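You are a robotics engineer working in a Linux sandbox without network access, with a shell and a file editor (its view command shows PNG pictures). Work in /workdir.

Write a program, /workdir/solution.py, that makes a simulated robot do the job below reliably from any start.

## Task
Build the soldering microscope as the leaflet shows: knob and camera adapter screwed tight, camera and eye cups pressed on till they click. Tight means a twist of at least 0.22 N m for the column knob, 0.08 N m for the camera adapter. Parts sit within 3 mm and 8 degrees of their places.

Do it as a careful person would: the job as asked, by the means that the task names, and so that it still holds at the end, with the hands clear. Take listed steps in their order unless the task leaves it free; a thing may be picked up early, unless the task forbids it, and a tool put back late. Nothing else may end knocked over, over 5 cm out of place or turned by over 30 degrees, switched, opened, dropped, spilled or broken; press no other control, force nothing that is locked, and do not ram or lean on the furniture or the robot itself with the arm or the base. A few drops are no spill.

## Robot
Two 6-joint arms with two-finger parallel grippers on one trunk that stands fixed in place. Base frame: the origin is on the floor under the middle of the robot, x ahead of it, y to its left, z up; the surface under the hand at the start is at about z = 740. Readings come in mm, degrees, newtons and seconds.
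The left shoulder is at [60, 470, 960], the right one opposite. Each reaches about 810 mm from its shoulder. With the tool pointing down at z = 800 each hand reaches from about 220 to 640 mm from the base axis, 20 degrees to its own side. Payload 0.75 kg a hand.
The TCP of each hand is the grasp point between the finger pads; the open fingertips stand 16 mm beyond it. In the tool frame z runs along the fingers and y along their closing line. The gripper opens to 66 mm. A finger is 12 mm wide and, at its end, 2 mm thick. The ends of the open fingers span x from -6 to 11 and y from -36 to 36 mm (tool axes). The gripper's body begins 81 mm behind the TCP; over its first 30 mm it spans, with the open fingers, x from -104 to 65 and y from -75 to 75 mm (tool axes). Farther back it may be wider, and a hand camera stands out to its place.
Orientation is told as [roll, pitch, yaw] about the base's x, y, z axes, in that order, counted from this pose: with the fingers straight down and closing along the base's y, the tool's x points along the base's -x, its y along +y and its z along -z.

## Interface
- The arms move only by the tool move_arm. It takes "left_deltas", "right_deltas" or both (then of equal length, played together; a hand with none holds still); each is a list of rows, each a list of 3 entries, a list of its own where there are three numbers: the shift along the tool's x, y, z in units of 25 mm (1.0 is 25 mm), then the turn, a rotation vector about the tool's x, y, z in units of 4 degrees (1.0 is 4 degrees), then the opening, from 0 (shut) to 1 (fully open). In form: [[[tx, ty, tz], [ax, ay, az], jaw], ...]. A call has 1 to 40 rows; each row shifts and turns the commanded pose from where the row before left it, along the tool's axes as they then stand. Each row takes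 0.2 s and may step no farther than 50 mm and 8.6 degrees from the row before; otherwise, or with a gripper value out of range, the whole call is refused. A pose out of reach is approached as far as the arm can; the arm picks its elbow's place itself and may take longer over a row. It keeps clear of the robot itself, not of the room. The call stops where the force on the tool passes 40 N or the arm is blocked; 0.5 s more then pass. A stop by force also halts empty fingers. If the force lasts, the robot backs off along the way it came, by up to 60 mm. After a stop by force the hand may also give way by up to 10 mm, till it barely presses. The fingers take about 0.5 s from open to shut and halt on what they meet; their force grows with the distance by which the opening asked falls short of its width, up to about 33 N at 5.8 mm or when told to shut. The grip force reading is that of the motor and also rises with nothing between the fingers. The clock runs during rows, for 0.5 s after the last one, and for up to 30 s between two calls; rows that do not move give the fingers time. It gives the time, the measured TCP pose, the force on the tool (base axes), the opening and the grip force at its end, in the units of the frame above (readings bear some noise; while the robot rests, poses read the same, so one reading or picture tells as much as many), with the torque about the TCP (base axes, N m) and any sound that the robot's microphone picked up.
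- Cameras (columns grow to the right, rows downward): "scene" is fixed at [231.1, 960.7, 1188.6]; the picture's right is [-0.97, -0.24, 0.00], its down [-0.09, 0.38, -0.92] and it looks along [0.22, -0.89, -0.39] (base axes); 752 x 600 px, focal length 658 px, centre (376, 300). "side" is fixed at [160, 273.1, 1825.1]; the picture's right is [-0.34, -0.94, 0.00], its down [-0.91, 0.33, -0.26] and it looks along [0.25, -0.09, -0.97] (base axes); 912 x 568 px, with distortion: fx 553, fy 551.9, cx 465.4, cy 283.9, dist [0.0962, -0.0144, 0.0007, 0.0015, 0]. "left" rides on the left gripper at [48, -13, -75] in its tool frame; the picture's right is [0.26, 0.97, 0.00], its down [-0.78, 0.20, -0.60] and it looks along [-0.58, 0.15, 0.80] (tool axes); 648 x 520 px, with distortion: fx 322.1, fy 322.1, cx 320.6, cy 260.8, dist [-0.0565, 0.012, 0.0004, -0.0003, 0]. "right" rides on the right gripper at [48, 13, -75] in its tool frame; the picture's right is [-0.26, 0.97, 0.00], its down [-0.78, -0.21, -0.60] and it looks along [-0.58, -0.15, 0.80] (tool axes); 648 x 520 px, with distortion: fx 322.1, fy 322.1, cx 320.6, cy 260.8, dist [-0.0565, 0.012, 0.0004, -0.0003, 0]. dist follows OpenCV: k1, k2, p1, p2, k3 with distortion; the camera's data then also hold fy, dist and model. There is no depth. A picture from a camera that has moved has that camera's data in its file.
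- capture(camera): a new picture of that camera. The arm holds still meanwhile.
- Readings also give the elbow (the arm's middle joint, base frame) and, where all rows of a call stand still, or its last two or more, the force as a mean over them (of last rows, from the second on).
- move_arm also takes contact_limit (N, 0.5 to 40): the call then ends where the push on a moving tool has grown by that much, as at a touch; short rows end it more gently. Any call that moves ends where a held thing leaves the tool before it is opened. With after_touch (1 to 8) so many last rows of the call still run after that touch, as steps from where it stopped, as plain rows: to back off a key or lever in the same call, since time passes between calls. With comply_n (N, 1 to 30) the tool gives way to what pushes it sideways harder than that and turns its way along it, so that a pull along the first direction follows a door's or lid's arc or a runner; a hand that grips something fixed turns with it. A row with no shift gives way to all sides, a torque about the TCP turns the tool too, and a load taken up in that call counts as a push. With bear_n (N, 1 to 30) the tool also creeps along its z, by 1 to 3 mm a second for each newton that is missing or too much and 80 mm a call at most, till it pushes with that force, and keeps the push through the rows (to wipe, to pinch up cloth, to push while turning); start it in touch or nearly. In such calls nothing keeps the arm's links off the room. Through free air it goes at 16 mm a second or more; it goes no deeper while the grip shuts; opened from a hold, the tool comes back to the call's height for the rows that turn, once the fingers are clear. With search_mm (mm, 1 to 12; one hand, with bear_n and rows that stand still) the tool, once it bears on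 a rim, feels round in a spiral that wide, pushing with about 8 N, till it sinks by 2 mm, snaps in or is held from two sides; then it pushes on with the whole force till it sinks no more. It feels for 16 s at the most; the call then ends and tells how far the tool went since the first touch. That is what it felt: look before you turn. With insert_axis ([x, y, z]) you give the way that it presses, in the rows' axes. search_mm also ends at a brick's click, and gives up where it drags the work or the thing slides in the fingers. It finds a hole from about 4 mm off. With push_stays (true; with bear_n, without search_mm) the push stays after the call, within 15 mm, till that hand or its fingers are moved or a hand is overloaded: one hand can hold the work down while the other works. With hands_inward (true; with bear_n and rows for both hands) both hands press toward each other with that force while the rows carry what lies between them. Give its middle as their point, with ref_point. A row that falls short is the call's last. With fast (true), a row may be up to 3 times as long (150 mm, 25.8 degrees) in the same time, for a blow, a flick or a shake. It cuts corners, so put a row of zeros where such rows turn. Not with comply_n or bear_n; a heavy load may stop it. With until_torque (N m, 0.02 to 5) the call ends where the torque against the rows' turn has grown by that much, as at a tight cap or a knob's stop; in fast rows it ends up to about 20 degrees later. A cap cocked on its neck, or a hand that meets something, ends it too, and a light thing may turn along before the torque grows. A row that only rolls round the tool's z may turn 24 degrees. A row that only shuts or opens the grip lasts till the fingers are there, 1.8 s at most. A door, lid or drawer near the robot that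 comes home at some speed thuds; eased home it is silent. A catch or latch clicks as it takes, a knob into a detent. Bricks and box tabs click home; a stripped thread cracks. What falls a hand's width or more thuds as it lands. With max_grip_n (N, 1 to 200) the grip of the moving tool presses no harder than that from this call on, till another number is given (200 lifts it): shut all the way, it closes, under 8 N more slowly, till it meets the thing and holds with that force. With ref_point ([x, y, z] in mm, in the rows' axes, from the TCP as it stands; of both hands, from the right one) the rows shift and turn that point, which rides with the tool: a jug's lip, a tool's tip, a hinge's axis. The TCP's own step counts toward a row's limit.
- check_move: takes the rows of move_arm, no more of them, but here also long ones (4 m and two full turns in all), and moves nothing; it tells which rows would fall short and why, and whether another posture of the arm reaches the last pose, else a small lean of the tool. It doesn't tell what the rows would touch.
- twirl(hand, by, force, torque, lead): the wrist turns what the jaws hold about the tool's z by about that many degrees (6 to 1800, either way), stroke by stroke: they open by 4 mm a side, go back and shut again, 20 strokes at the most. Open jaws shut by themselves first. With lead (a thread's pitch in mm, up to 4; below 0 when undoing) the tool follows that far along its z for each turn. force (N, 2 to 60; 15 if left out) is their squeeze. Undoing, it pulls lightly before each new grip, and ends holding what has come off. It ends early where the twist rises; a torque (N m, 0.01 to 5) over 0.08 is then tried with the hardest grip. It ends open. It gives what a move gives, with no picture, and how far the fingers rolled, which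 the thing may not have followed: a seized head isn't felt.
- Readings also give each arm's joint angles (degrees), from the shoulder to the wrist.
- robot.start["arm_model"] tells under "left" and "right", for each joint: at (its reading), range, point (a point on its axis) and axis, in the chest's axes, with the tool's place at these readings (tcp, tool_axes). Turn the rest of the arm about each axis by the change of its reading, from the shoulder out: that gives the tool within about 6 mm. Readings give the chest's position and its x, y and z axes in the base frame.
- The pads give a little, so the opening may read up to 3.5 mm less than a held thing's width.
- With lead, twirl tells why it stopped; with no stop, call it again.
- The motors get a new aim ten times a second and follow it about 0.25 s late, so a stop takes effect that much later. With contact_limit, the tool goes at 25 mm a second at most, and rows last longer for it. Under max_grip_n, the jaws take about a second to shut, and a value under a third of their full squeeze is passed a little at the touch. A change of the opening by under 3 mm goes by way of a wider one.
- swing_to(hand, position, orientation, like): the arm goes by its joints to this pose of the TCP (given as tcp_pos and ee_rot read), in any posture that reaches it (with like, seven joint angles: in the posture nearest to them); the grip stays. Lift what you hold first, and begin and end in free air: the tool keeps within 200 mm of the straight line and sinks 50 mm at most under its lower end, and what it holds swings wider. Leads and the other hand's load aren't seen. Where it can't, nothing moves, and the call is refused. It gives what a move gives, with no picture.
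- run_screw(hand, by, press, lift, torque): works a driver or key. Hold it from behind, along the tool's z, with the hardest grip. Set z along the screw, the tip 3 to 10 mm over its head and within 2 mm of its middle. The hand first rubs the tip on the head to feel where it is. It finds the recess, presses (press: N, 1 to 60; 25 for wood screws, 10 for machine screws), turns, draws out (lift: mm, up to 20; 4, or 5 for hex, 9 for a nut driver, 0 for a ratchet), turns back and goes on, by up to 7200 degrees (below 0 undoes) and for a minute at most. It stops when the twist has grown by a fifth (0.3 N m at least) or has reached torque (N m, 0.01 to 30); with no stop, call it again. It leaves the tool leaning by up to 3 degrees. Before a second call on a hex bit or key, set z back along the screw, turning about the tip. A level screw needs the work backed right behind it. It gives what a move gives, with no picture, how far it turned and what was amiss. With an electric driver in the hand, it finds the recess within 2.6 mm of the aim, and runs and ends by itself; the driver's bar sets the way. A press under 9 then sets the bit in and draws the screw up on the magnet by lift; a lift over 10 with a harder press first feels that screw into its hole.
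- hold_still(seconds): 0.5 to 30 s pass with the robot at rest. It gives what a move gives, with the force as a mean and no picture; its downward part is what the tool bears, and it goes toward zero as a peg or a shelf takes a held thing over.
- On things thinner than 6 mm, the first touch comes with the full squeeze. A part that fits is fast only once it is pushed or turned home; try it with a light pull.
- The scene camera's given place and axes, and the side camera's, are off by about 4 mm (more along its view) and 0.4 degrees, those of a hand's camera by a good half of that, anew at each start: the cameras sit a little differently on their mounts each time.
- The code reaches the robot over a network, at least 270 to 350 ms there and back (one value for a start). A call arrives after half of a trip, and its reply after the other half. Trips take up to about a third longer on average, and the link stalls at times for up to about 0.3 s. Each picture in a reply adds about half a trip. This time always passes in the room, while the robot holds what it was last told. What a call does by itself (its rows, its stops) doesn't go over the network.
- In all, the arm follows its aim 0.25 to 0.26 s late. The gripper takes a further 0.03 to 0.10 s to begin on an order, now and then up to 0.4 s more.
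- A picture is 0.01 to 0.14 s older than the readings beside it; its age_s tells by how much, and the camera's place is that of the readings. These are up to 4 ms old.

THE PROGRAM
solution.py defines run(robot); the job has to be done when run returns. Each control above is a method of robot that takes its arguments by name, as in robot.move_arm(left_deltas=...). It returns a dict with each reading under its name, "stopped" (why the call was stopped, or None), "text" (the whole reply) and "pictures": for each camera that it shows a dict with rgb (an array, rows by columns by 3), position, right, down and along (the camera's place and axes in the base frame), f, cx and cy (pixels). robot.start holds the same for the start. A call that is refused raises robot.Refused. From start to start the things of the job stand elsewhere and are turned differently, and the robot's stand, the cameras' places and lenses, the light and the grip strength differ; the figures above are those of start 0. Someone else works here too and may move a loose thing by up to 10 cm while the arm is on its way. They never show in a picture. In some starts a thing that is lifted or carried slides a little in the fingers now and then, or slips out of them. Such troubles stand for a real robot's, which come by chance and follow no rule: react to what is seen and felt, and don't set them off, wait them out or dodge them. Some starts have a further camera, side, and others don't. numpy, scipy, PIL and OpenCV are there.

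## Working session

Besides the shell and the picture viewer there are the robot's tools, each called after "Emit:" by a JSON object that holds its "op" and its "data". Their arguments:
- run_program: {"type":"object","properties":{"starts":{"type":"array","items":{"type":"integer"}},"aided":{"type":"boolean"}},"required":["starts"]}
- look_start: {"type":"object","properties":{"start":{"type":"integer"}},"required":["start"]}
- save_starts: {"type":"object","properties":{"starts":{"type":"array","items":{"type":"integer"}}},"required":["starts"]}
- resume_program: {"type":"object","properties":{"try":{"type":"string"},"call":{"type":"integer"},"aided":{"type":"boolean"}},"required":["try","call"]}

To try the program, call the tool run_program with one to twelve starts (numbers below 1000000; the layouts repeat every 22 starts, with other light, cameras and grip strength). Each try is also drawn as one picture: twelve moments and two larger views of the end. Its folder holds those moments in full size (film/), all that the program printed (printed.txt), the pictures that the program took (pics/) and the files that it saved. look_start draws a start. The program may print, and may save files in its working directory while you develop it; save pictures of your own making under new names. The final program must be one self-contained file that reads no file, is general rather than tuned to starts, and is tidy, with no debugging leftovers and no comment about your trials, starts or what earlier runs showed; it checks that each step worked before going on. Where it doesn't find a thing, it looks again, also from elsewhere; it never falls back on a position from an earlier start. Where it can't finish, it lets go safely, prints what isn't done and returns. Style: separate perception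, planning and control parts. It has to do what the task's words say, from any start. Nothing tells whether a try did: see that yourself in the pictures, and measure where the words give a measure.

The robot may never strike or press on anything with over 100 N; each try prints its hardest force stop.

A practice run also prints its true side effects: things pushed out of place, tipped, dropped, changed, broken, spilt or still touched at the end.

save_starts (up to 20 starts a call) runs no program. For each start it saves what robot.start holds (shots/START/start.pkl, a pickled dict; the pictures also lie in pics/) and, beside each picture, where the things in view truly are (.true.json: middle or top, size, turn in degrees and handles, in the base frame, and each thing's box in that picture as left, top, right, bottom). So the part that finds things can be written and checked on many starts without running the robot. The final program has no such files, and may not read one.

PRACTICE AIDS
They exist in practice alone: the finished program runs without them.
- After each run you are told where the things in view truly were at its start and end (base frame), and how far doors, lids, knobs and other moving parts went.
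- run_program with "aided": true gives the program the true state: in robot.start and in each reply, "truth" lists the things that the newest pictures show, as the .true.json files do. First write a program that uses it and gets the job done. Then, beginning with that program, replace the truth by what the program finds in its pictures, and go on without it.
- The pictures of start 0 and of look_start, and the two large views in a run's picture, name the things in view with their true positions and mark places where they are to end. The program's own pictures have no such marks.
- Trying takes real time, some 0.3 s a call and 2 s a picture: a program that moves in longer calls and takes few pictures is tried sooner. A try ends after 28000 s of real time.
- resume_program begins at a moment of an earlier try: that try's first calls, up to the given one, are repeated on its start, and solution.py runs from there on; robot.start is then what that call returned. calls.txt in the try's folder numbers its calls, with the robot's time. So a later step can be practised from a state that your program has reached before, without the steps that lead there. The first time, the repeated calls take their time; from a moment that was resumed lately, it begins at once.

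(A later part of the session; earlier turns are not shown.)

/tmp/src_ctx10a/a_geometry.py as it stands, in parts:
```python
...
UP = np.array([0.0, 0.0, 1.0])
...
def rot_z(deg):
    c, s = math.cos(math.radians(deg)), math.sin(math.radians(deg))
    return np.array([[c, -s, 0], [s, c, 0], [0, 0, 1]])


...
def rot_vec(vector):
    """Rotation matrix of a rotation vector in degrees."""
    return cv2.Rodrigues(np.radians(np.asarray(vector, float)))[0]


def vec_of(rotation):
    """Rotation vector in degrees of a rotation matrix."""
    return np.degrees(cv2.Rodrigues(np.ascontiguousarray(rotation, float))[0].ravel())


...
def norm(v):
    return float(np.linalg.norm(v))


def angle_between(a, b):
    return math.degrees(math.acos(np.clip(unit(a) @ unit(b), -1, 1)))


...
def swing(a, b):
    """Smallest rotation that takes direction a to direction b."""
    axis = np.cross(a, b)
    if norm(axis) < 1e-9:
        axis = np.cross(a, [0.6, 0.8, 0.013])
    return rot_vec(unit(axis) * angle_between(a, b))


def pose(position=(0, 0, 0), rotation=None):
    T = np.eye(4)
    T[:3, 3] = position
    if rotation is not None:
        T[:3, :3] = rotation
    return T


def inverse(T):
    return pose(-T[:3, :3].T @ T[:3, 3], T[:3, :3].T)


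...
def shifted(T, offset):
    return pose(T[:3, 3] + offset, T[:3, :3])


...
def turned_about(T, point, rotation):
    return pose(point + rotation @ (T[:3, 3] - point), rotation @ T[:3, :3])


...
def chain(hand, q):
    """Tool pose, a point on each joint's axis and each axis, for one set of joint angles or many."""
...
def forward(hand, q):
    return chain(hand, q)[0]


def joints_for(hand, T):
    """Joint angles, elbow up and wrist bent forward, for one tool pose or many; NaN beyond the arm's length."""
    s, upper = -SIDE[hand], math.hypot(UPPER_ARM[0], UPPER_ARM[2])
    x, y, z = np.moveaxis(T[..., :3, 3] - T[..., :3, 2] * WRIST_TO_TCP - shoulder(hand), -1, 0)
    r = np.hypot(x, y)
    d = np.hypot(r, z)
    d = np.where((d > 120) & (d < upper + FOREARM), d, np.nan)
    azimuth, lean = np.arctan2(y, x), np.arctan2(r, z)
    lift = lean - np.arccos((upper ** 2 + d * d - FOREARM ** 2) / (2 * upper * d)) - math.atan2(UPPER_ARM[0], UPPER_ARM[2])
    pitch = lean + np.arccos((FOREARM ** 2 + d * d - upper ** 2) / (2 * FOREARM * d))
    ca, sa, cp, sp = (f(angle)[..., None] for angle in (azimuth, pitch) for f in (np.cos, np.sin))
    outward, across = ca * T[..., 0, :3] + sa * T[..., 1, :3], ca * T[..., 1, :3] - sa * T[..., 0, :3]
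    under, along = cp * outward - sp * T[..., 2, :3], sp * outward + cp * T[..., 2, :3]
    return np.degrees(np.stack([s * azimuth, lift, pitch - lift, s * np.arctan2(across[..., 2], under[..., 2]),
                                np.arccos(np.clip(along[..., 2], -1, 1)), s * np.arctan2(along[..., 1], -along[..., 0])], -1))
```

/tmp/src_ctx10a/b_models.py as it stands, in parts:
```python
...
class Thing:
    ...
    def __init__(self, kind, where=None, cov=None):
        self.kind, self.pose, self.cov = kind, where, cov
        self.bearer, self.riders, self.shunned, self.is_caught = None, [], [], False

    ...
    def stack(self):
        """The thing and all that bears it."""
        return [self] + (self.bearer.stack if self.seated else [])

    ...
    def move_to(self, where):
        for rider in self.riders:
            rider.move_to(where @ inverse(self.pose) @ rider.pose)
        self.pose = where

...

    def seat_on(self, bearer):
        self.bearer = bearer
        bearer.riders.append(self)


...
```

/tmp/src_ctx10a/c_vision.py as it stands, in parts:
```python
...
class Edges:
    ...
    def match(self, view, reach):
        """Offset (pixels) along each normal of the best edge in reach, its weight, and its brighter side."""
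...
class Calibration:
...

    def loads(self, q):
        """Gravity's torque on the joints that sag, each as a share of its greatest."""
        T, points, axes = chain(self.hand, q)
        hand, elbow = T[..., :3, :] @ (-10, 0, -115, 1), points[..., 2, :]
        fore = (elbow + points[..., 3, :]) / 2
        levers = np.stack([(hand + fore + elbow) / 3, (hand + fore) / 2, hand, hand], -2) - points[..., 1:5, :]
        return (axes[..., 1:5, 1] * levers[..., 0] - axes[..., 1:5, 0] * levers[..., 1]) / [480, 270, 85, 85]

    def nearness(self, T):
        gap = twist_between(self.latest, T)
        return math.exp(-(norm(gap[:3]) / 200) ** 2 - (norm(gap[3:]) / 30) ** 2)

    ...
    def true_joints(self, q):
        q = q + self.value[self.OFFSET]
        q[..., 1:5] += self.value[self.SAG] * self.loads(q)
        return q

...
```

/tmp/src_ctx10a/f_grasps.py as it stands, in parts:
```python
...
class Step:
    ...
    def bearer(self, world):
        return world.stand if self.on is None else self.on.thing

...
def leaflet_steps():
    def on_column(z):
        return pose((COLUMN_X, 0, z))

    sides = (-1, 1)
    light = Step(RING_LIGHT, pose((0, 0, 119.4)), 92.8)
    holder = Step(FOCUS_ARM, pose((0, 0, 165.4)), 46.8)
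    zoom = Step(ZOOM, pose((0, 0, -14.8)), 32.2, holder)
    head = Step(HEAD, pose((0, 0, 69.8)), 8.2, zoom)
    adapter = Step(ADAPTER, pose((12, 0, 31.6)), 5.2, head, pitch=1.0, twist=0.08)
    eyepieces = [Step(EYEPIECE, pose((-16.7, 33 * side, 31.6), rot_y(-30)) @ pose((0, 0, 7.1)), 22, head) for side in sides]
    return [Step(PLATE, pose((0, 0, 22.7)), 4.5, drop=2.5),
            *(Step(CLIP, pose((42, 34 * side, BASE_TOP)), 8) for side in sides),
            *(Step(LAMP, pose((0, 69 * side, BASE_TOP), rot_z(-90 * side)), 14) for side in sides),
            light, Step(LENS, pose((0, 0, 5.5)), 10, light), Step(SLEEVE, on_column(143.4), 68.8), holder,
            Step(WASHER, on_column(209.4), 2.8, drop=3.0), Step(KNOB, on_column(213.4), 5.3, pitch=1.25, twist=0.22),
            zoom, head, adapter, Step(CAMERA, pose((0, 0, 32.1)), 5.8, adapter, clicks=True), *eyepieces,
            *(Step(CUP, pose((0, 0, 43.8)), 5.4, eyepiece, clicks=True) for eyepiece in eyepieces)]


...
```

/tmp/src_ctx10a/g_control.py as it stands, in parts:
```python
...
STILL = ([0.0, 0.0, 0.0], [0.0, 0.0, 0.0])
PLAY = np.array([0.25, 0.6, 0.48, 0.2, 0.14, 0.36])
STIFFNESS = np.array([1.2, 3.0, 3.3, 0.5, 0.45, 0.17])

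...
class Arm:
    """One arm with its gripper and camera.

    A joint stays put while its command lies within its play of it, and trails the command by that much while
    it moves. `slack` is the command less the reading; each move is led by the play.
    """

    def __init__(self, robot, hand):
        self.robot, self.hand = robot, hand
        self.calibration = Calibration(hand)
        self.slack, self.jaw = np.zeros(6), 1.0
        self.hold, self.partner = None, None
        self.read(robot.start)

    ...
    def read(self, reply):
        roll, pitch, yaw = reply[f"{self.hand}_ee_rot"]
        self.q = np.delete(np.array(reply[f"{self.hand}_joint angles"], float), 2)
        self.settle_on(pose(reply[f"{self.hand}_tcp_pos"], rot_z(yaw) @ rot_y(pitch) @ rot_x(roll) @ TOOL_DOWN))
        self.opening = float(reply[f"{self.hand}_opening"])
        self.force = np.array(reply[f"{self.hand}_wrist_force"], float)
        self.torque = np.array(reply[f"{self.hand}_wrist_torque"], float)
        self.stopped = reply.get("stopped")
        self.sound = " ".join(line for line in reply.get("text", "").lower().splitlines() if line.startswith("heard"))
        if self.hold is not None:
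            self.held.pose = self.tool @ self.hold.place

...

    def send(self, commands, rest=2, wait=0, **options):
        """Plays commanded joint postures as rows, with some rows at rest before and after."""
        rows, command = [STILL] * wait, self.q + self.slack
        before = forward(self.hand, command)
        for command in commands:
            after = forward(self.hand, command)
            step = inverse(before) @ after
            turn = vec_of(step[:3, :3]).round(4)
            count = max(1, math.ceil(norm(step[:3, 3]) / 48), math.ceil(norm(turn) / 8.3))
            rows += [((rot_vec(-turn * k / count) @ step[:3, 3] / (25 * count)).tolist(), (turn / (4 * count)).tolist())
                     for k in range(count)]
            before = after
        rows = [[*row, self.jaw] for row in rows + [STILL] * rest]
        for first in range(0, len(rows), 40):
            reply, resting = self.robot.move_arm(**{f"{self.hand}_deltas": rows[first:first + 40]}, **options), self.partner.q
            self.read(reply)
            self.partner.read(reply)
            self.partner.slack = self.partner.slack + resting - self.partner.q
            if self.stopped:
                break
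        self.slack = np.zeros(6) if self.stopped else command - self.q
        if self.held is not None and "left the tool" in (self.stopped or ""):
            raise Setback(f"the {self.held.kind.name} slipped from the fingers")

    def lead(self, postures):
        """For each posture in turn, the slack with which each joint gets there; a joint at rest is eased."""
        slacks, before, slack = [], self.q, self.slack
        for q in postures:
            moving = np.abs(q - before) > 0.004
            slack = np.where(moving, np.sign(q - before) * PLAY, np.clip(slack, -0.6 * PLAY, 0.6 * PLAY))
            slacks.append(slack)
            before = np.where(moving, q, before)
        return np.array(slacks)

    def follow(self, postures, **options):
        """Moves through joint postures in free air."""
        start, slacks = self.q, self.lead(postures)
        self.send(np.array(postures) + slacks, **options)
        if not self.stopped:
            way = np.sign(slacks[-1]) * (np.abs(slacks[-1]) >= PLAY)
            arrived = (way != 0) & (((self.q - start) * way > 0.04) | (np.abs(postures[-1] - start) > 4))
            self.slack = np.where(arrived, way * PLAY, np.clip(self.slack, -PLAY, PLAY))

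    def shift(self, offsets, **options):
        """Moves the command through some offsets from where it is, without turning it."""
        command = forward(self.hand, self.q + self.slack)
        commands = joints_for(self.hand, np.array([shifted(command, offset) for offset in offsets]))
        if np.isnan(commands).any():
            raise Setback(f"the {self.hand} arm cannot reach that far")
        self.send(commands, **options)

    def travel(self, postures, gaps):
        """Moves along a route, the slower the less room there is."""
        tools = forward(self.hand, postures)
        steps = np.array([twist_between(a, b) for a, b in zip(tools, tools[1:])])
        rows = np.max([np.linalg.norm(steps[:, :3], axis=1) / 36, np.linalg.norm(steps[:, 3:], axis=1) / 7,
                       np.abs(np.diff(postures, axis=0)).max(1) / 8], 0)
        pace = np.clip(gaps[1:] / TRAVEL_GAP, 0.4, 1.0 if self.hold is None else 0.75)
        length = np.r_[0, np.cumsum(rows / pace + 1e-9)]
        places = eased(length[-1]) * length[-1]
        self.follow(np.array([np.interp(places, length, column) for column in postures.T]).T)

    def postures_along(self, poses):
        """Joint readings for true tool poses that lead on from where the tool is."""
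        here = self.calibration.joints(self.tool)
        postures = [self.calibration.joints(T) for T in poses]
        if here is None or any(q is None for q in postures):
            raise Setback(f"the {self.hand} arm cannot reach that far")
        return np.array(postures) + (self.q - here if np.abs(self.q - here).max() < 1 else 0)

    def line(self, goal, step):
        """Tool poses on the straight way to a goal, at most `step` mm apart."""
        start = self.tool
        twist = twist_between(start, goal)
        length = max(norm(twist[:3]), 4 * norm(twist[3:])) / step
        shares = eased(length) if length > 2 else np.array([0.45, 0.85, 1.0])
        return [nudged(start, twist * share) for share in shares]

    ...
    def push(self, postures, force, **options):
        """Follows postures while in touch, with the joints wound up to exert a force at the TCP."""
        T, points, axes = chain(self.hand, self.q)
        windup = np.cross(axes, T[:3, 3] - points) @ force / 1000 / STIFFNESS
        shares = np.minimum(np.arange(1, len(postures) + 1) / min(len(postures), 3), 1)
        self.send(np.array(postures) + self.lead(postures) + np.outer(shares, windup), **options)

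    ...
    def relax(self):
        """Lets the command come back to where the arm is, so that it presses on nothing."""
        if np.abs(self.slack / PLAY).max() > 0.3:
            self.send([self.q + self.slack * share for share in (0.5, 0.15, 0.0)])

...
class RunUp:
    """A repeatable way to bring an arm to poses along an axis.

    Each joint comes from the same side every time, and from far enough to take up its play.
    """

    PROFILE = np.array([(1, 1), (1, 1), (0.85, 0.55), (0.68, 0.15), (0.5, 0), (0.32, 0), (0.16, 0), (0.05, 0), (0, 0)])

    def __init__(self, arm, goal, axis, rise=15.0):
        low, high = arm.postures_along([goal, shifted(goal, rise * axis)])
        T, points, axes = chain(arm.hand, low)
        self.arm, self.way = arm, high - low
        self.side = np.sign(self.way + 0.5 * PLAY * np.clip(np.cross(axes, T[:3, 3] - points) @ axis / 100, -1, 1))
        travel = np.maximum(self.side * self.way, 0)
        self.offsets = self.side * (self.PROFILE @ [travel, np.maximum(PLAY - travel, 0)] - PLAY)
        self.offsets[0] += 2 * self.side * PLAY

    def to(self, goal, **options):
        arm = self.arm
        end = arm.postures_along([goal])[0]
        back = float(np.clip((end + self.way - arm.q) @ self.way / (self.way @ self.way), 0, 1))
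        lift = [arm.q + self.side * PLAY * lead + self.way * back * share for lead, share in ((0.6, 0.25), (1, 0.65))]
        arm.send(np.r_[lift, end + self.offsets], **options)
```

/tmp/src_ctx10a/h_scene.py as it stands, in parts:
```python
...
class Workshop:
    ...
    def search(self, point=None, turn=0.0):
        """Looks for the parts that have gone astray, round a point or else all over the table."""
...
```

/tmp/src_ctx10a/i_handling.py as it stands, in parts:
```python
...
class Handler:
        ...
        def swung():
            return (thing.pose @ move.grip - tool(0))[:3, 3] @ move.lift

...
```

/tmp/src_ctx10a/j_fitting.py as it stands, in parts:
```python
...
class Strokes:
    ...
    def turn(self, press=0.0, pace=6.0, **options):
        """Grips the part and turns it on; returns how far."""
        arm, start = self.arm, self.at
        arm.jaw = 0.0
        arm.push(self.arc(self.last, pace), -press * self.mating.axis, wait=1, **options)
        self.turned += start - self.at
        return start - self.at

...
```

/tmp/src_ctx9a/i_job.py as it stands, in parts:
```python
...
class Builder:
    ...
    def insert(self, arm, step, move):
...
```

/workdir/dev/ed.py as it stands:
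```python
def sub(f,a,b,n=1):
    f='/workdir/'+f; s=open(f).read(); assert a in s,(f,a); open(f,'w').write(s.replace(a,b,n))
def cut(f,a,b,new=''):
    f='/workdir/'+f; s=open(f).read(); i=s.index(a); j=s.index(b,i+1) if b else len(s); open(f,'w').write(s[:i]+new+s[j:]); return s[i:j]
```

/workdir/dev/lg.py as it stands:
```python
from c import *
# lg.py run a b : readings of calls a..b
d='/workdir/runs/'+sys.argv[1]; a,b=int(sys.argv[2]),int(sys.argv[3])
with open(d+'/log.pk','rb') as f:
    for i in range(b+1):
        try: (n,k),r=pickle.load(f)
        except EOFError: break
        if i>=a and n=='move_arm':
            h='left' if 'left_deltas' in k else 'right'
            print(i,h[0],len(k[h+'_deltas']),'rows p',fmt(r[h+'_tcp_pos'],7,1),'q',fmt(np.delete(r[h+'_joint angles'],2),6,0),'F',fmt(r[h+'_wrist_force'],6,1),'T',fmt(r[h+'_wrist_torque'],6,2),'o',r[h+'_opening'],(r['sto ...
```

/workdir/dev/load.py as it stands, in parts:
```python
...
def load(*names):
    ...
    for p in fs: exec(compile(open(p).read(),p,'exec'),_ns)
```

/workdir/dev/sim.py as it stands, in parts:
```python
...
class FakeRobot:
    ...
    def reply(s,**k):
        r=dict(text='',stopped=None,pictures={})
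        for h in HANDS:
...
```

View /workdir/view/a.png

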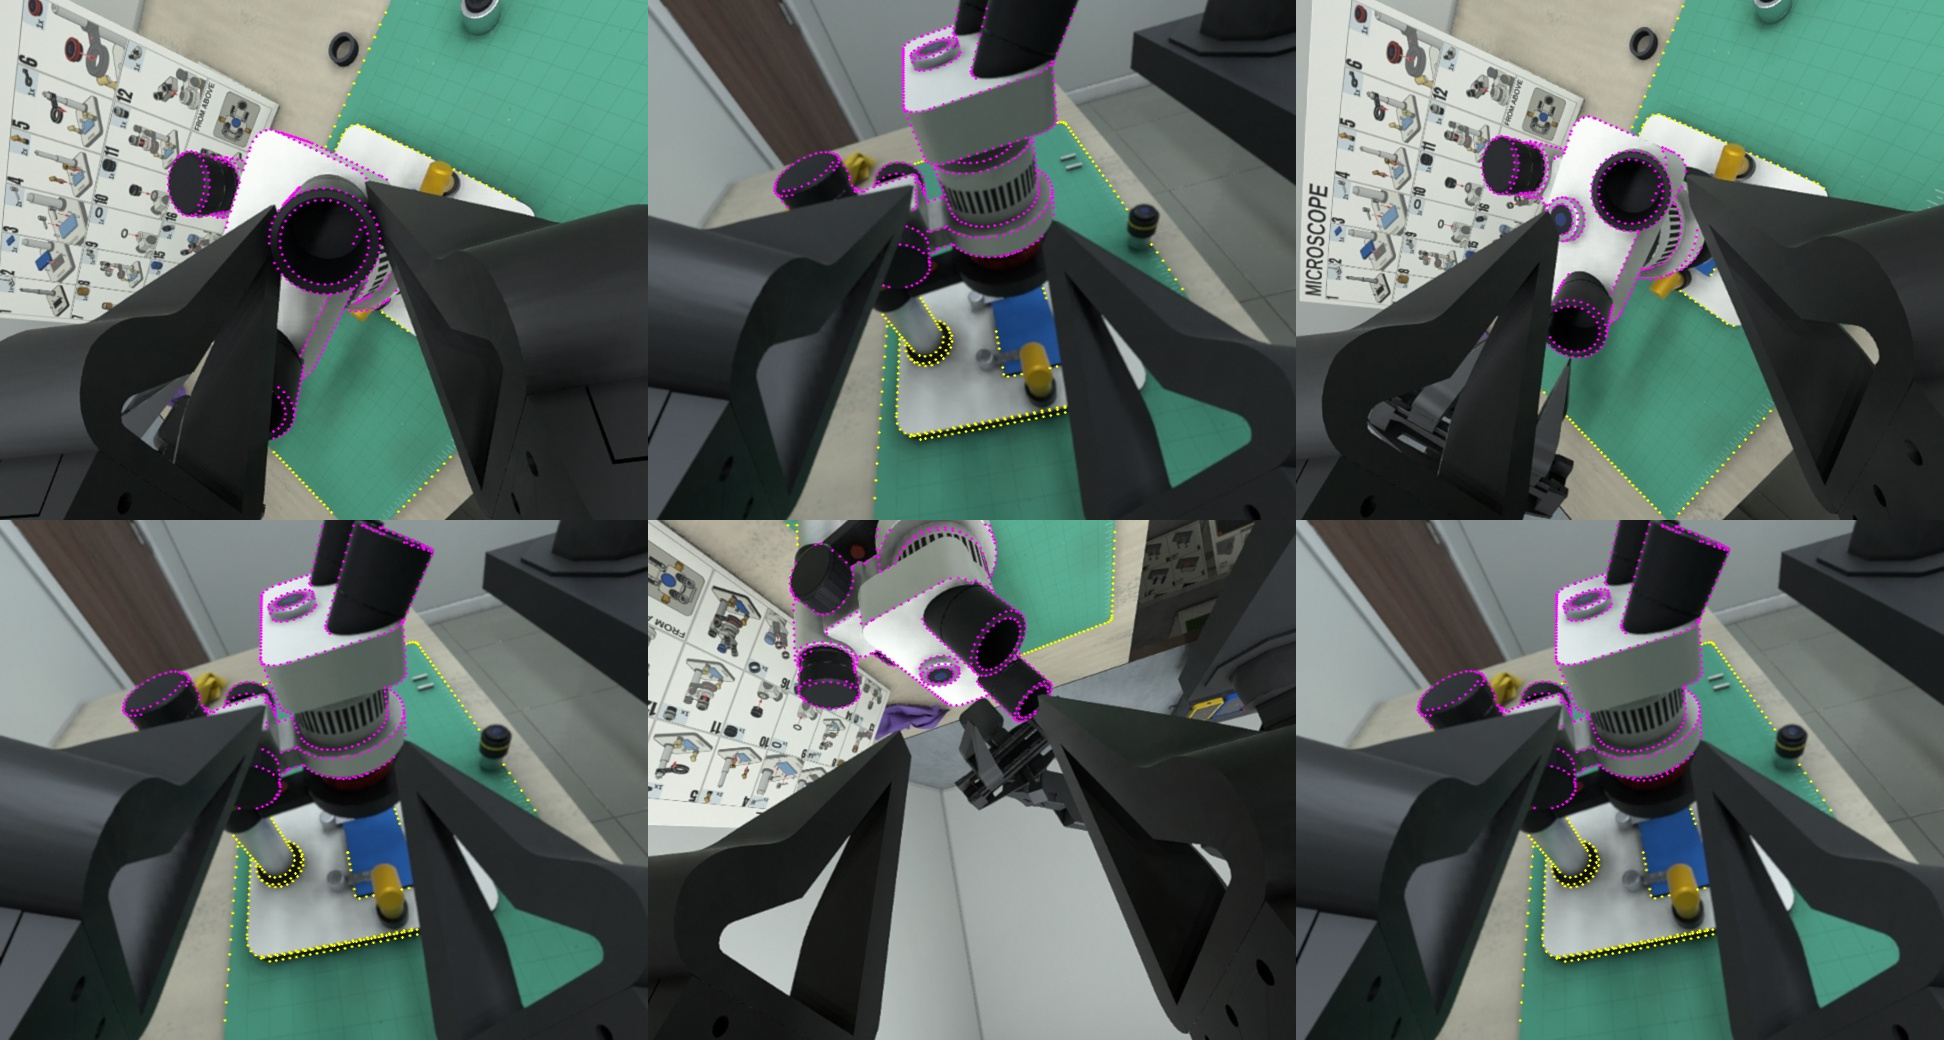

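```bash
cd /workdir; python - <<'E'
import re,glob,collections,numpy as np
H=collections.defaultdict(list)
for f in glob.glob('runs/029_start*/notes.txt')+glob.glob('runs/027_start*/notes.txt'):
    last=None
    for l in open(f):
        if ' left ' in l and '==' not in l and ' h ' in l: last=l
        if m:=re.match(r'\d+ DONE \d+ (.*)',l):
            v=[float(x) for x in re.search(r'\((\S+) (\S+) (\S+)\) h (\S+) \((\S+) (\S+) (\S+)\)',last).groups()]; H[m[1]].append(v)
for k,v in H.items():
    v=np.array(v); print(k.ljust(16),len(v),'h %.2f sd %.2f'%(np.median(v[:,3]),v[:,3].std()),'xy',np.median(v[:,:2],0).round(2),'aside max %.1f'%np.hypot(v[:,0],v[:,1]).max(),'tilt',np.median(v[:,4:6],0).round(1),'max %.1f'%np.hypot(v[:,4],v[:,5]).max(),'yaw max %.1f'%abs(v[:,6]).max())
E
```

```text
stage plate      9 h 0.40 sd 0.11 xy [ 0.1 -0.3] aside max 0.8 tilt [0. 0.] max 0.2 yaw max 0.3
stage clip       18 h 0.50 sd 0.21 xy [ 0.1  -0.15] aside max 0.7 tilt [ 0.2 -0.4] max 1.6 yaw max 1.3
spot lamp        18 h 0.10 sd 0.12 xy [-0.15 -0.1 ] aside max 0.9 tilt [ 0. -0.] max 0.7 yaw max 1.4
ring light       9 h 0.70 sd 0.25 xy [0.4 0. ] aside max 0.6 tilt [ 0.  -1.6] max 1.8 yaw max 2.2
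guard lens       9 h 0.50 sd 0.30 xy [0.3 0. ] aside max 1.1 tilt [-0.1  0. ] max 0.3 yaw max 1.4
spacer sleeve    9 h 0.70 sd 0.41 xy [0.7 0.1] aside max 1.1 tilt [-0.1 -2.2] max 2.6 yaw max 0.2
focus arm        10 h 0.40 sd 0.45 xy [0.45 0.  ] aside max 0.6 tilt [ 0.2 -1. ] max 1.2 yaw max 1.1
column washer    7 h 0.20 sd 0.31 xy [-0.2 -0.1] aside max 1.1 tilt [ 0.2 -0.9] max 1.3 yaw max 0.2
column knob      7 h 0.10 sd 0.31 xy [-0.4 -0.8] aside max 1.8 tilt [-0.2  0.3] max 1.1 yaw max 0.0
zoom body        10 h 0.80 sd 0.19 xy [ 0.2 -0.3] aside max 1.8 tilt [-0.2 -0.2] max 0.6 yaw max 1.3
prism head       9 h 0.40 sd 0.42 xy [ 0.1 -0.2] aside max 1.8 tilt [0.5 0.4] max 1.1 yaw max 0.9
camera adapter   5 h 0.80 sd 0.44 xy [-0.5 -1.2] aside max 1.7 tilt [0.2 0.3] max 2.1 yaw max 1.3
eyepiece         2 h 0.95 sd 0.05 xy [-0.3  0.3] aside max 0.6 tilt [0.3 0. ] max 0.5 yaw max 1.1
ring light:[541, 40, 870]/-91.0/2 focus:[528, 455, 770]/8.0/6 head:[642, -253, 781]/-5.0/0 [-0.6] 1 h 0.00 sd 0.00 xy [ 0.4 -0.4] aside max 0.6 tilt [ 0.2 -1.4] max 1.4 yaw max 0.0
ring light:[541, 41, 870]/-91.0/2 focus:[528, 455, 770]/8.0/6 head:[642, -253, 781]/-5.0/0 [-1.7] 1 h 0.50 sd 0.00 xy [-0.2 -0.7] aside max 0.7 tilt [-0.1 -0.1] max 0.1 yaw max 0.8
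ring light:[542, 42, 870]/-92.0/2 focus:[528, 455, 770]/8.0/6 head:[642, -252, 781]/-5.0/0 [-3.1] 1 h 0.90 sd 0.00 xy [1.  0.4] aside max 1.1 tilt [ 0.4 -2.2] max 2.2 yaw max 0.0
ring light:[541, 42, 870]/-92.0/2 focus:[544, 39, 927]/-89.0/1 head:[642, -252, 781]/-5.0/0 [-2.3, 0.3] 1 h 1.00 sd 0.00 xy [0.4 0.4] aside max 0.6 tilt [ 0.  -0.9] max 0.9 yaw max 0.6
ring light:[491, 41, 870]/-91.0/2 focus:[459, 459, 769]/16.0/6 head:[353, -424, 772]/-127.0/0 [-1.1] 1 h 0.80 sd 0.00 xy [ 0.3 -0.2] aside max 0.4 tilt [ 0.5 -1.1] max 1.2 yaw max 0.8
ring light:[491, 39, 870]/-89.0/2 focus:[459, 459, 769]/16.0/6 head:[353, -424, 772]/-127.0/0 [0.6] 1 h 0.00 sd 0.00 xy [0.2 0.9] aside max 0.9 tilt [0.4 0.1] max 0.4 yaw max 1.3
ring light:[491, 39, 870]/-89.0/2 focus:[459, 459, 769]/16.0/6 head:[353, -424, 772]/-127.0/0 [0.9] 1 h 1.20 sd 0.00 xy [ 0.7 -0.1] aside max 0.7 tilt [-0.1 -2.2] max 2.2 yaw max 0.1
ring light:[491, 38, 870]/-89.0/2 focus:[494, 40, 927]/-90.0/1 head:[353, -424, 772]/-127.0/0 [1.2, -0.2] 1 h 1.00 sd 0.00 xy [-0.1  0.2] aside max 0.2 tilt [ 0.2 -1.2] max 1.2 yaw max 0.0
ring light:[491, -9, 870]/-91.0/2 focus:[588, 420, 768]/176.0/5 head:[558, -276, 781]/-124.0/0 [0.0] 1 h 0.60 sd 0.00 xy [0.4 0.2] aside max 0.4 tilt [ 1.  -1.9] max 2.1 yaw max 0.1
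ring light:[491, -9, 870]/-91.0/2 focus:[588, 420, 768]/176.0/5 head:[558, -276, 781]/-124.0/0 [-0.7] 1 h 0.70 sd 0.00 xy [-0.6  0.3] aside max 0.7 tilt [-0.2  0. ] max 0.2 yaw max 0.2
ring light:[491, -8, 870]/-92.0/2 focus:[588, 420, 768]/176.0/5 head:[558, -276, 781]/-124.0/0 [-1.4] 1 h 0.00 sd 0.00 xy [ 0.8 -0.2] aside max 0.8 tilt [-0.1 -2.3] max 2.3 yaw max 0.1
ring light:[491, -8, 870]/-92.0/1 focus:[494, -10, 926]/-90.0/1 head:[558, -276, 781]/-124.0/0 [-2.0, 0.0] 1 h 0.00 sd 0.00 xy [0.5 0.5] aside max 0.7 tilt [ 0.4 -1.1] max 1.2 yaw max 0.0
ring light:[491, -8, 870]/-92.0/1 focus:[494, -10, 926]/-90.0/1 head:[558, -276, 781]/-124.0/0 [-1.9, -0.2] 1 h -0.20 sd 0.00 xy [-0.2 -0.7] aside max 0.7 tilt [ 0.2 -1. ] max 1.0 yaw max 0.1
ring light:[490, -7, 871]/-93.0/0 focus:[494, -9, 927]/-92.0/0 head:[558, -276, 781]/-124.0/0 [-1.9, -1.0] 1 h 0.10 sd 0.00 xy [-0.9 -1. ] aside max 1.3 tilt [-0.7  0.5] max 0.9 yaw max 0.0
ring light:[490, -7, 871]/-93.0/0 focus:[494, -9, 927]/-92.0/0 head:[558, -276, 781]/-124.0/0 [-2.0, -1.6] 1 h 0.70 sd 0.00 xy [ 0.  -0.7] aside max 0.7 tilt [-0.3 -0.2] max 0.4 yaw max 0.2
ring light:[541, -61, 870]/-89.0/2 focus:[558, 321, 771]/-60.0/0 head:[595, -332, 781]/-110.0/0 [0.6] 1 h -0.40 sd 0.00 xy [0.7 0. ] aside max 0.7 tilt [ 0.2 -1.5] max 1.5 yaw max 0.2
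ring light:[541, -59, 870]/-90.0/2 focus:[558, 321, 771]/-60.0/0 head:[595, -332, 781]/-110.0/0 [-0.2] 1 h 0.80 sd 0.00 xy [ 0.2 -0.1] aside max 0.2 tilt [-0.4 -0.1] max 0.4 yaw max 1.0
ring light:[541, -59, 870]/-90.0/2 focus:[558, 321, 771]/-60.0/0 head:[595, -332, 781]/-110.0/0 [-0.1] 1 h 0.80 sd 0.00 xy [0.9 0.3] aside max 0.9 tilt [ 0.7 -2. ] max 2.1 yaw max 0.1
```

```bash
cd /workdir; python - <<'E'
import sys; sys.path.insert(0,'dev')
from ed import *
# ---- geometry: gravity loads
f='src/c_vision.py'
cut(f,"    def loads(self, q):","    def nearness(self, T):")
sub(f,"self.loads(q)","gravity_loads(self.hand, q)",5)
sub('src/a_geometry.py',"def joints_for(hand, T):",'''def gravity_loads(hand, q):
    """Gravity's torque on the four middle joints, each as a share of its greatest."""
    T, points, axes = chain(hand, q)
    gripper, elbow = T[..., :3, :] @ (-10, 0, -115, 1), points[..., 2, :]
    fore = (elbow + points[..., 3, :]) / 2
    levers = np.stack([(gripper + fore + elbow) / 3, (gripper + fore) / 2, gripper, gripper], -2) - points[..., 1:5, :]
    return (axes[..., 1:5, 1] * levers[..., 0] - axes[..., 1:5, 0] * levers[..., 1]) / [480, 270, 85, 85]


def joints_for(hand, T):''')
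sub('src/a_geometry.py',"def angle_between(a, b):",'''def limited(v, length):
    """A vector, shortened to some length if it is longer."""
    return v * length / max(norm(v), length)


def angle_between(a, b):''')
# ---- control
f='src/g_control.py'
sub(f,"PLAY = np.array([0.25, 0.6, 0.48, 0.2, 0.14, 0.36])\n","PLAY, PLAY_UNDER_LOAD = np.array([0.28, 0.22, 0.46, 0.16, 0.13, 0.33]), np.array([0, 0.72, 0, 0, 0, 0])\nSAG = np.array([1.7, 0.7, 0.55, 0.32])\n")
sub(f,"it moves. `slack` is the command less the reading; each move is led by the play.","it moves. `slack` is the command less the reading, apart from the arm's sag; each move is led by the play.")
sub(f,"self.hold, self.partner = None, None\n","self.hold, self.partner, self.sounds = None, None, set()\n")
sub(f,'''        self.sound = " ".join(line for line in reply.get("text", "").lower().splitlines() if line.startswith("heard"))\n''',
'''        self.sounds.update(line for line in reply.get("text", "").lower().splitlines() if line.startswith("heard"))\n''')
sub(f,'''    def send(self, commands''','''    def play(self, q):
        """The joints' play in one posture or many; at the shoulder it grows with the load."""
        return PLAY + PLAY_UNDER_LOAD * np.abs(gravity_loads(self.hand, q)[..., :1])

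    def aim(self, command):
        """The tool pose to ask for, so that the sagging joints get a command."""
        return forward(self.hand, command - np.r_[0, SAG * gravity_loads(self.hand, command), 0])

    def send(self, commands''')
sub(f,"before = forward(self.hand, command)","before = self.aim(command)")
sub(f,"after = forward(self.hand, command)","after = self.aim(command)")
sub(f,'''        for q in postures:
            moving = np.abs(q - before) > 0.004
            slack = np.where(moving, np.sign(q - before) * PLAY, np.clip(slack, -0.6 * PLAY, 0.6 * PLAY))''','''        for q, play in zip(postures, self.play(postures)):
            moving = np.abs(q - before) > 0.004
            slack = np.where(moving, np.sign(q - before) * play, np.clip(slack, -0.6 * play, 0.6 * play))''')
sub(f,"self.send(np.array(postures) + slacks, **options)","self.send(postures + slacks, **options)")
sub(f,'''            way = np.sign(slacks[-1]) * (np.abs(slacks[-1]) >= PLAY)
''','''            play = self.play(postures[-1])
            way = np.sign(slacks[-1]) * (np.abs(slacks[-1]) > 0.9 * play)
''')
sub(f,"np.where(arrived, way * PLAY, np.clip(self.slack, -PLAY, PLAY))","np.where(arrived, way * play, np.clip(self.slack, -play, play))")
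cut(f,"    def shift(self, offsets","    def travel(")
sub(f,"self.send(np.array(postures) + self.lead(postures)","self.send(postures + self.lead(postures)")
sub(f,"np.abs(self.slack / PLAY).max()","np.abs(self.slack / self.play(self.q)).max()")
cut(f,"    PROFILE = np.array","    def to(self, goal",'''    PROFILE = np.array([(1, 3), (1, 3), (1, 1), (0.85, 0.55), (0.68, 0.15), (0.5, 0), (0.32, 0), (0.16, 0), (0.05, 0), (0, 0)])

    def __init__(self, arm, goal, axis, rise=15.0):
        low, high = arm.postures_along([goal, shifted(goal, rise * axis)])
        T, points, axes = chain(arm.hand, low)
        play, self.arm, self.way = arm.play(low), arm, high - low
        side = np.sign(self.way + 0.5 * play * np.clip(np.cross(axes, T[:3, 3] - points) @ axis / 100, -1, 1))
        travel = np.maximum(side * self.way, 0)
        self.lead = side * play
        self.offsets = side * (self.PROFILE @ [travel, np.maximum(play - travel, 0)]) - self.lead
        self.offsets[:2] += 2 * self.lead

''')
sub(f,"[(1, 3), (1, 3), (1, 1),","[(1, 1), (1, 1), (1, 1),")
sub(f,"arm.q + self.side * PLAY * lead +","arm.q + self.lead * lead +")
# ---- seats
f='src/b_models.py'
sub(f,"self.bearer, self.riders, self.shunned, self.is_caught = None, [], [], False","self.bearer, self.seat, self.riders = None, None, []\n        self.shunned, self.is_caught = [], False")
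sub(f,'''    def seat_on(self, bearer):
        self.bearer = bearer
        bearer.riders.append(self)
''','''    def swung(self, turn):
        """The thing's pose after a turn about its mouth."""
        return self.pose @ turned_about(pose(), self.kind.mouth, rot_z(turn))

    def seat_on(self, bearer, goal):
        self.bearer, self.seat = bearer, inverse(bearer.pose) @ goal @ pose(self.kind.mouth)
        bearer.riders.append(self)

    def settle(self):
        """Brings a seated thing's pose back within the play of its seat, on which it is free to turn."""
        seat = self.bearer.pose @ self.seat
        state = inverse(seat) @ self.pose @ pose(self.kind.mouth)
        tilt = swing(UP, state[:3, 2])
        shift = np.r_[limited(state[:2, 3], 0.9), limited(state[2:3, 3], 1.2)]
        self.move_to(seat @ pose(shift, rot_vec(limited(vec_of(tilt), 2.5)) @ tilt.T @ state[:3, :3]) @ pose(-self.kind.mouth))
''')
f='src/f_grasps.py'
sub(f,"pose((0, 0, -14.8)), 32.2, holder)","pose((0, 0, -14.2)), 31.6, holder)")
sub(f,"pose((0, 0, 7.1)), 22, head)","pose((0, 0, 7.8)), 21.3, head)")
E
grep -n "def move_to" -A4 src/b_models.py; grep -n "stack" src/*.py
```

```text
247:    def move_to(self, where):
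248-        for rider in self.riders:
249-            rider.move_to(where @ inverse(self.pose) @ rider.pose)
250-        self.pose = where
251-
src/a_geometry.py:270:                    add(index, np.stack([c * share, s * share, 0 * c + end], 1), np.stack([-s, c, 0 * c], 1))
src/a_geometry.py:276:                    add(index, np.stack([0 * run + math.cos(turn), 0 * run + math.sin(turn), run], 1), UP)
src/a_geometry.py:347:    axes = np.stack([base[..., 2], base[..., 1], base[..., 1], fore[..., 2], rolled[..., 1], T[..., :3, 2]], -2)
src/a_geometry.py:349:    return T, np.stack([root, root, elbow, wrist, wrist, wrist], -2), axes
src/a_geometry.py:361:    levers = np.stack([(gripper + fore + elbow) / 3, (gripper + fore) / 2, gripper, gripper], -2) - points[..., 1:5, :]
src/a_geometry.py:378:    return np.degrees(np.stack([s * azimuth, lift, pitch - lift, s * np.arctan2(across[..., 2], under[..., 2]),
src/b_models.py:235:    def stack(self):
src/b_models.py:237:        return [self] + (self.bearer.stack if self.seated else [])
src/c_vision.py:43:        uv = np.stack([x * grow + 2 * p1 * x * y + p2 * (r2 + 2 * x * x),
src/c_vision.py:162:        shifts = np.stack(np.meshgrid(axis, axis), -1).reshape(-1, 2)
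src/c_vision.py:275:                        for mover in thing.stack:
src/d_detect.py:14:    return np.stack([x, y, np.full(x.shape, z)], -1).astype(float)
src/d_detect.py:27:    around = np.stack(np.meshgrid(axis, axis, indexing="ij"), -1)
src/d_detect.py:76:        rays = np.stack([x, y, np.full(x.shape, self.focal)], -1) @ view.pose[:3, :3].T
src/d_detect.py:262:        floor = np.stack([x, y, ground_height(x, y)], -1)[columns]
src/d_detect.py:314:            points, paints = np.hstack(looks.points[facing, :, ::6]).T, looks.paints[facing, ::6].ravel()
src/f_grasps.py:225:        self.spots = np.stack([x, y, ground_height(x, y)], -1)
```

```bash
cd /workdir; grep -A9 "== focus arm left False 37.4 23" runs/029_start6/notes.txt runs/029_start19/notes.txt runs/029_start8/notes.txt | grep " in (\|shut" | cut -c10-90; python dev/lg.py 029_start6 392 397; python dev/v.py 029_start6 391 400 404 -z; cat dev/v.py
```

```text
start6/notes.txt-392 in (0.9 -4.2 5.1) 
start6/notes.txt-393 in (0.4 -3.0 4.7) 
start6/notes.txt-394 in (2.6 2.9 0.6) 
start6/notes.txt-403 in (-0.1 0.1 1.1) 
start6/notes.txt-404 shut 37.4 37.7
start19/notes.txt-379 in (3.4 -3.1 5.5) 
start19/notes.txt-380 in (0.2 -0.8 4.1) 
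start19/notes.txt-381 in (0.7 -1.2 4.2) 
start8/notes.txt-65 in (0.0 -0.4 3.0) 
start8/notes.txt-66 in (0.4 -0.3 2.8) 
start8/notes.txt-67 in (0.0 -1.9 4.0) 
start8/notes.txt-76 in (1.7 -0.2 1.9) 
start8/notes.txt-77 in (0.2 0.8 0.3) 
start8/notes.txt-78 shut 37.4 37.6
392 l 13 rows p   538.5  271.1  797.1 q     32    46    73   -27    66   -67 F   -2.4  -1.2  10.9 T  -0.04  0.02  0.00 o 44.6 
393 l 13 rows p   538.0  272.3  796.6 q     32    46    73   -27    66   -68 F   -2.9  -1.9  12.9 T  -0.06  0.08 -0.04 o 44.7 
394 l 13 rows p   540.2  278.2  792.5 q     31    46    74   -27    65   -67 F    1.3  -2.1   8.8 T   0.09  0.34  0.02 o 45.5 
395 l 5 rows p   540.9  278.3  792.3 q     31    46    74   -27    65   -67 F    0.6  -0.5   4.2 T   0.02  0.06  0.04 o 45.1 
396 l 4 rows p   541.0  278.5  792.0 q     31    46    74   -27    65   -67 F    0.5  -1.0   3.8 T   0.04  0.10  0.04 o 45.1 
397 l 9 rows p   534.1  268.4  817.5 q     32    44    72   -26    70   -68 F    1.5  -0.5  -2.8 T  -0.04 -0.11  0.03 o 45.1 
from c import *
# v.py run call call ... : montage of the pictures taken at these calls (overlay if there is one)
d='/workdir/runs/'+sys.argv[1]; Lg=None; ims=[]; opts=[a for a in sys.argv[2:] if a[0]=='-']
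for a in [a for a in sys.argv[2:] if a[0]!='-']:
    f=f'{d}/ov/{a}.jpg'
    if os.path.exists(f) and '-r' not in opts: im=cv2.imread(f)
    else:
        if Lg is None: Lg=readlog(d); base=int(open(d+'/base.txt').read().split()[0]) if os.path.exists(d+'/base.txt') else 0
        im=list(unpack(Lg[int(a)-base][2])['pictures'].values())[0]['rgb'][...,::-1].copy()
    if '-z' in opts: im=cv2.resize(im[90:400,130:510],None,fx=1.7,fy=1.7,interpolation=cv2.INTER_CUBIC)
    if '-g' in opts: im=(255*(im/255.)**.6).astype(np.uint8)
    cv2.putText(im,a,(8,28),0,.9,(0,0,255),2); ims.append(im)
n=len(ims); cols=1 if n==1 else 2 if n in(2,4) else 3 if n<10 else 4
mont(ims,'/workdir/view/a.png',cols,1 if n<5 else .7 if n<10 else .55)Traceback (most recent call last):
  File "/workdir/dev/v.py", line 9, in <module>
    im=list(unpack(Lg[int(a)-base][2])['pictures'].values())[0]['rgb'][...,::-1].copy()
       ~~~~~~~~~~~~~~~~~~~~~~~~~~~~~~~~~~~~~~~~~~~~~~~~~~~~~^^^
IndexError: list index out of range
```

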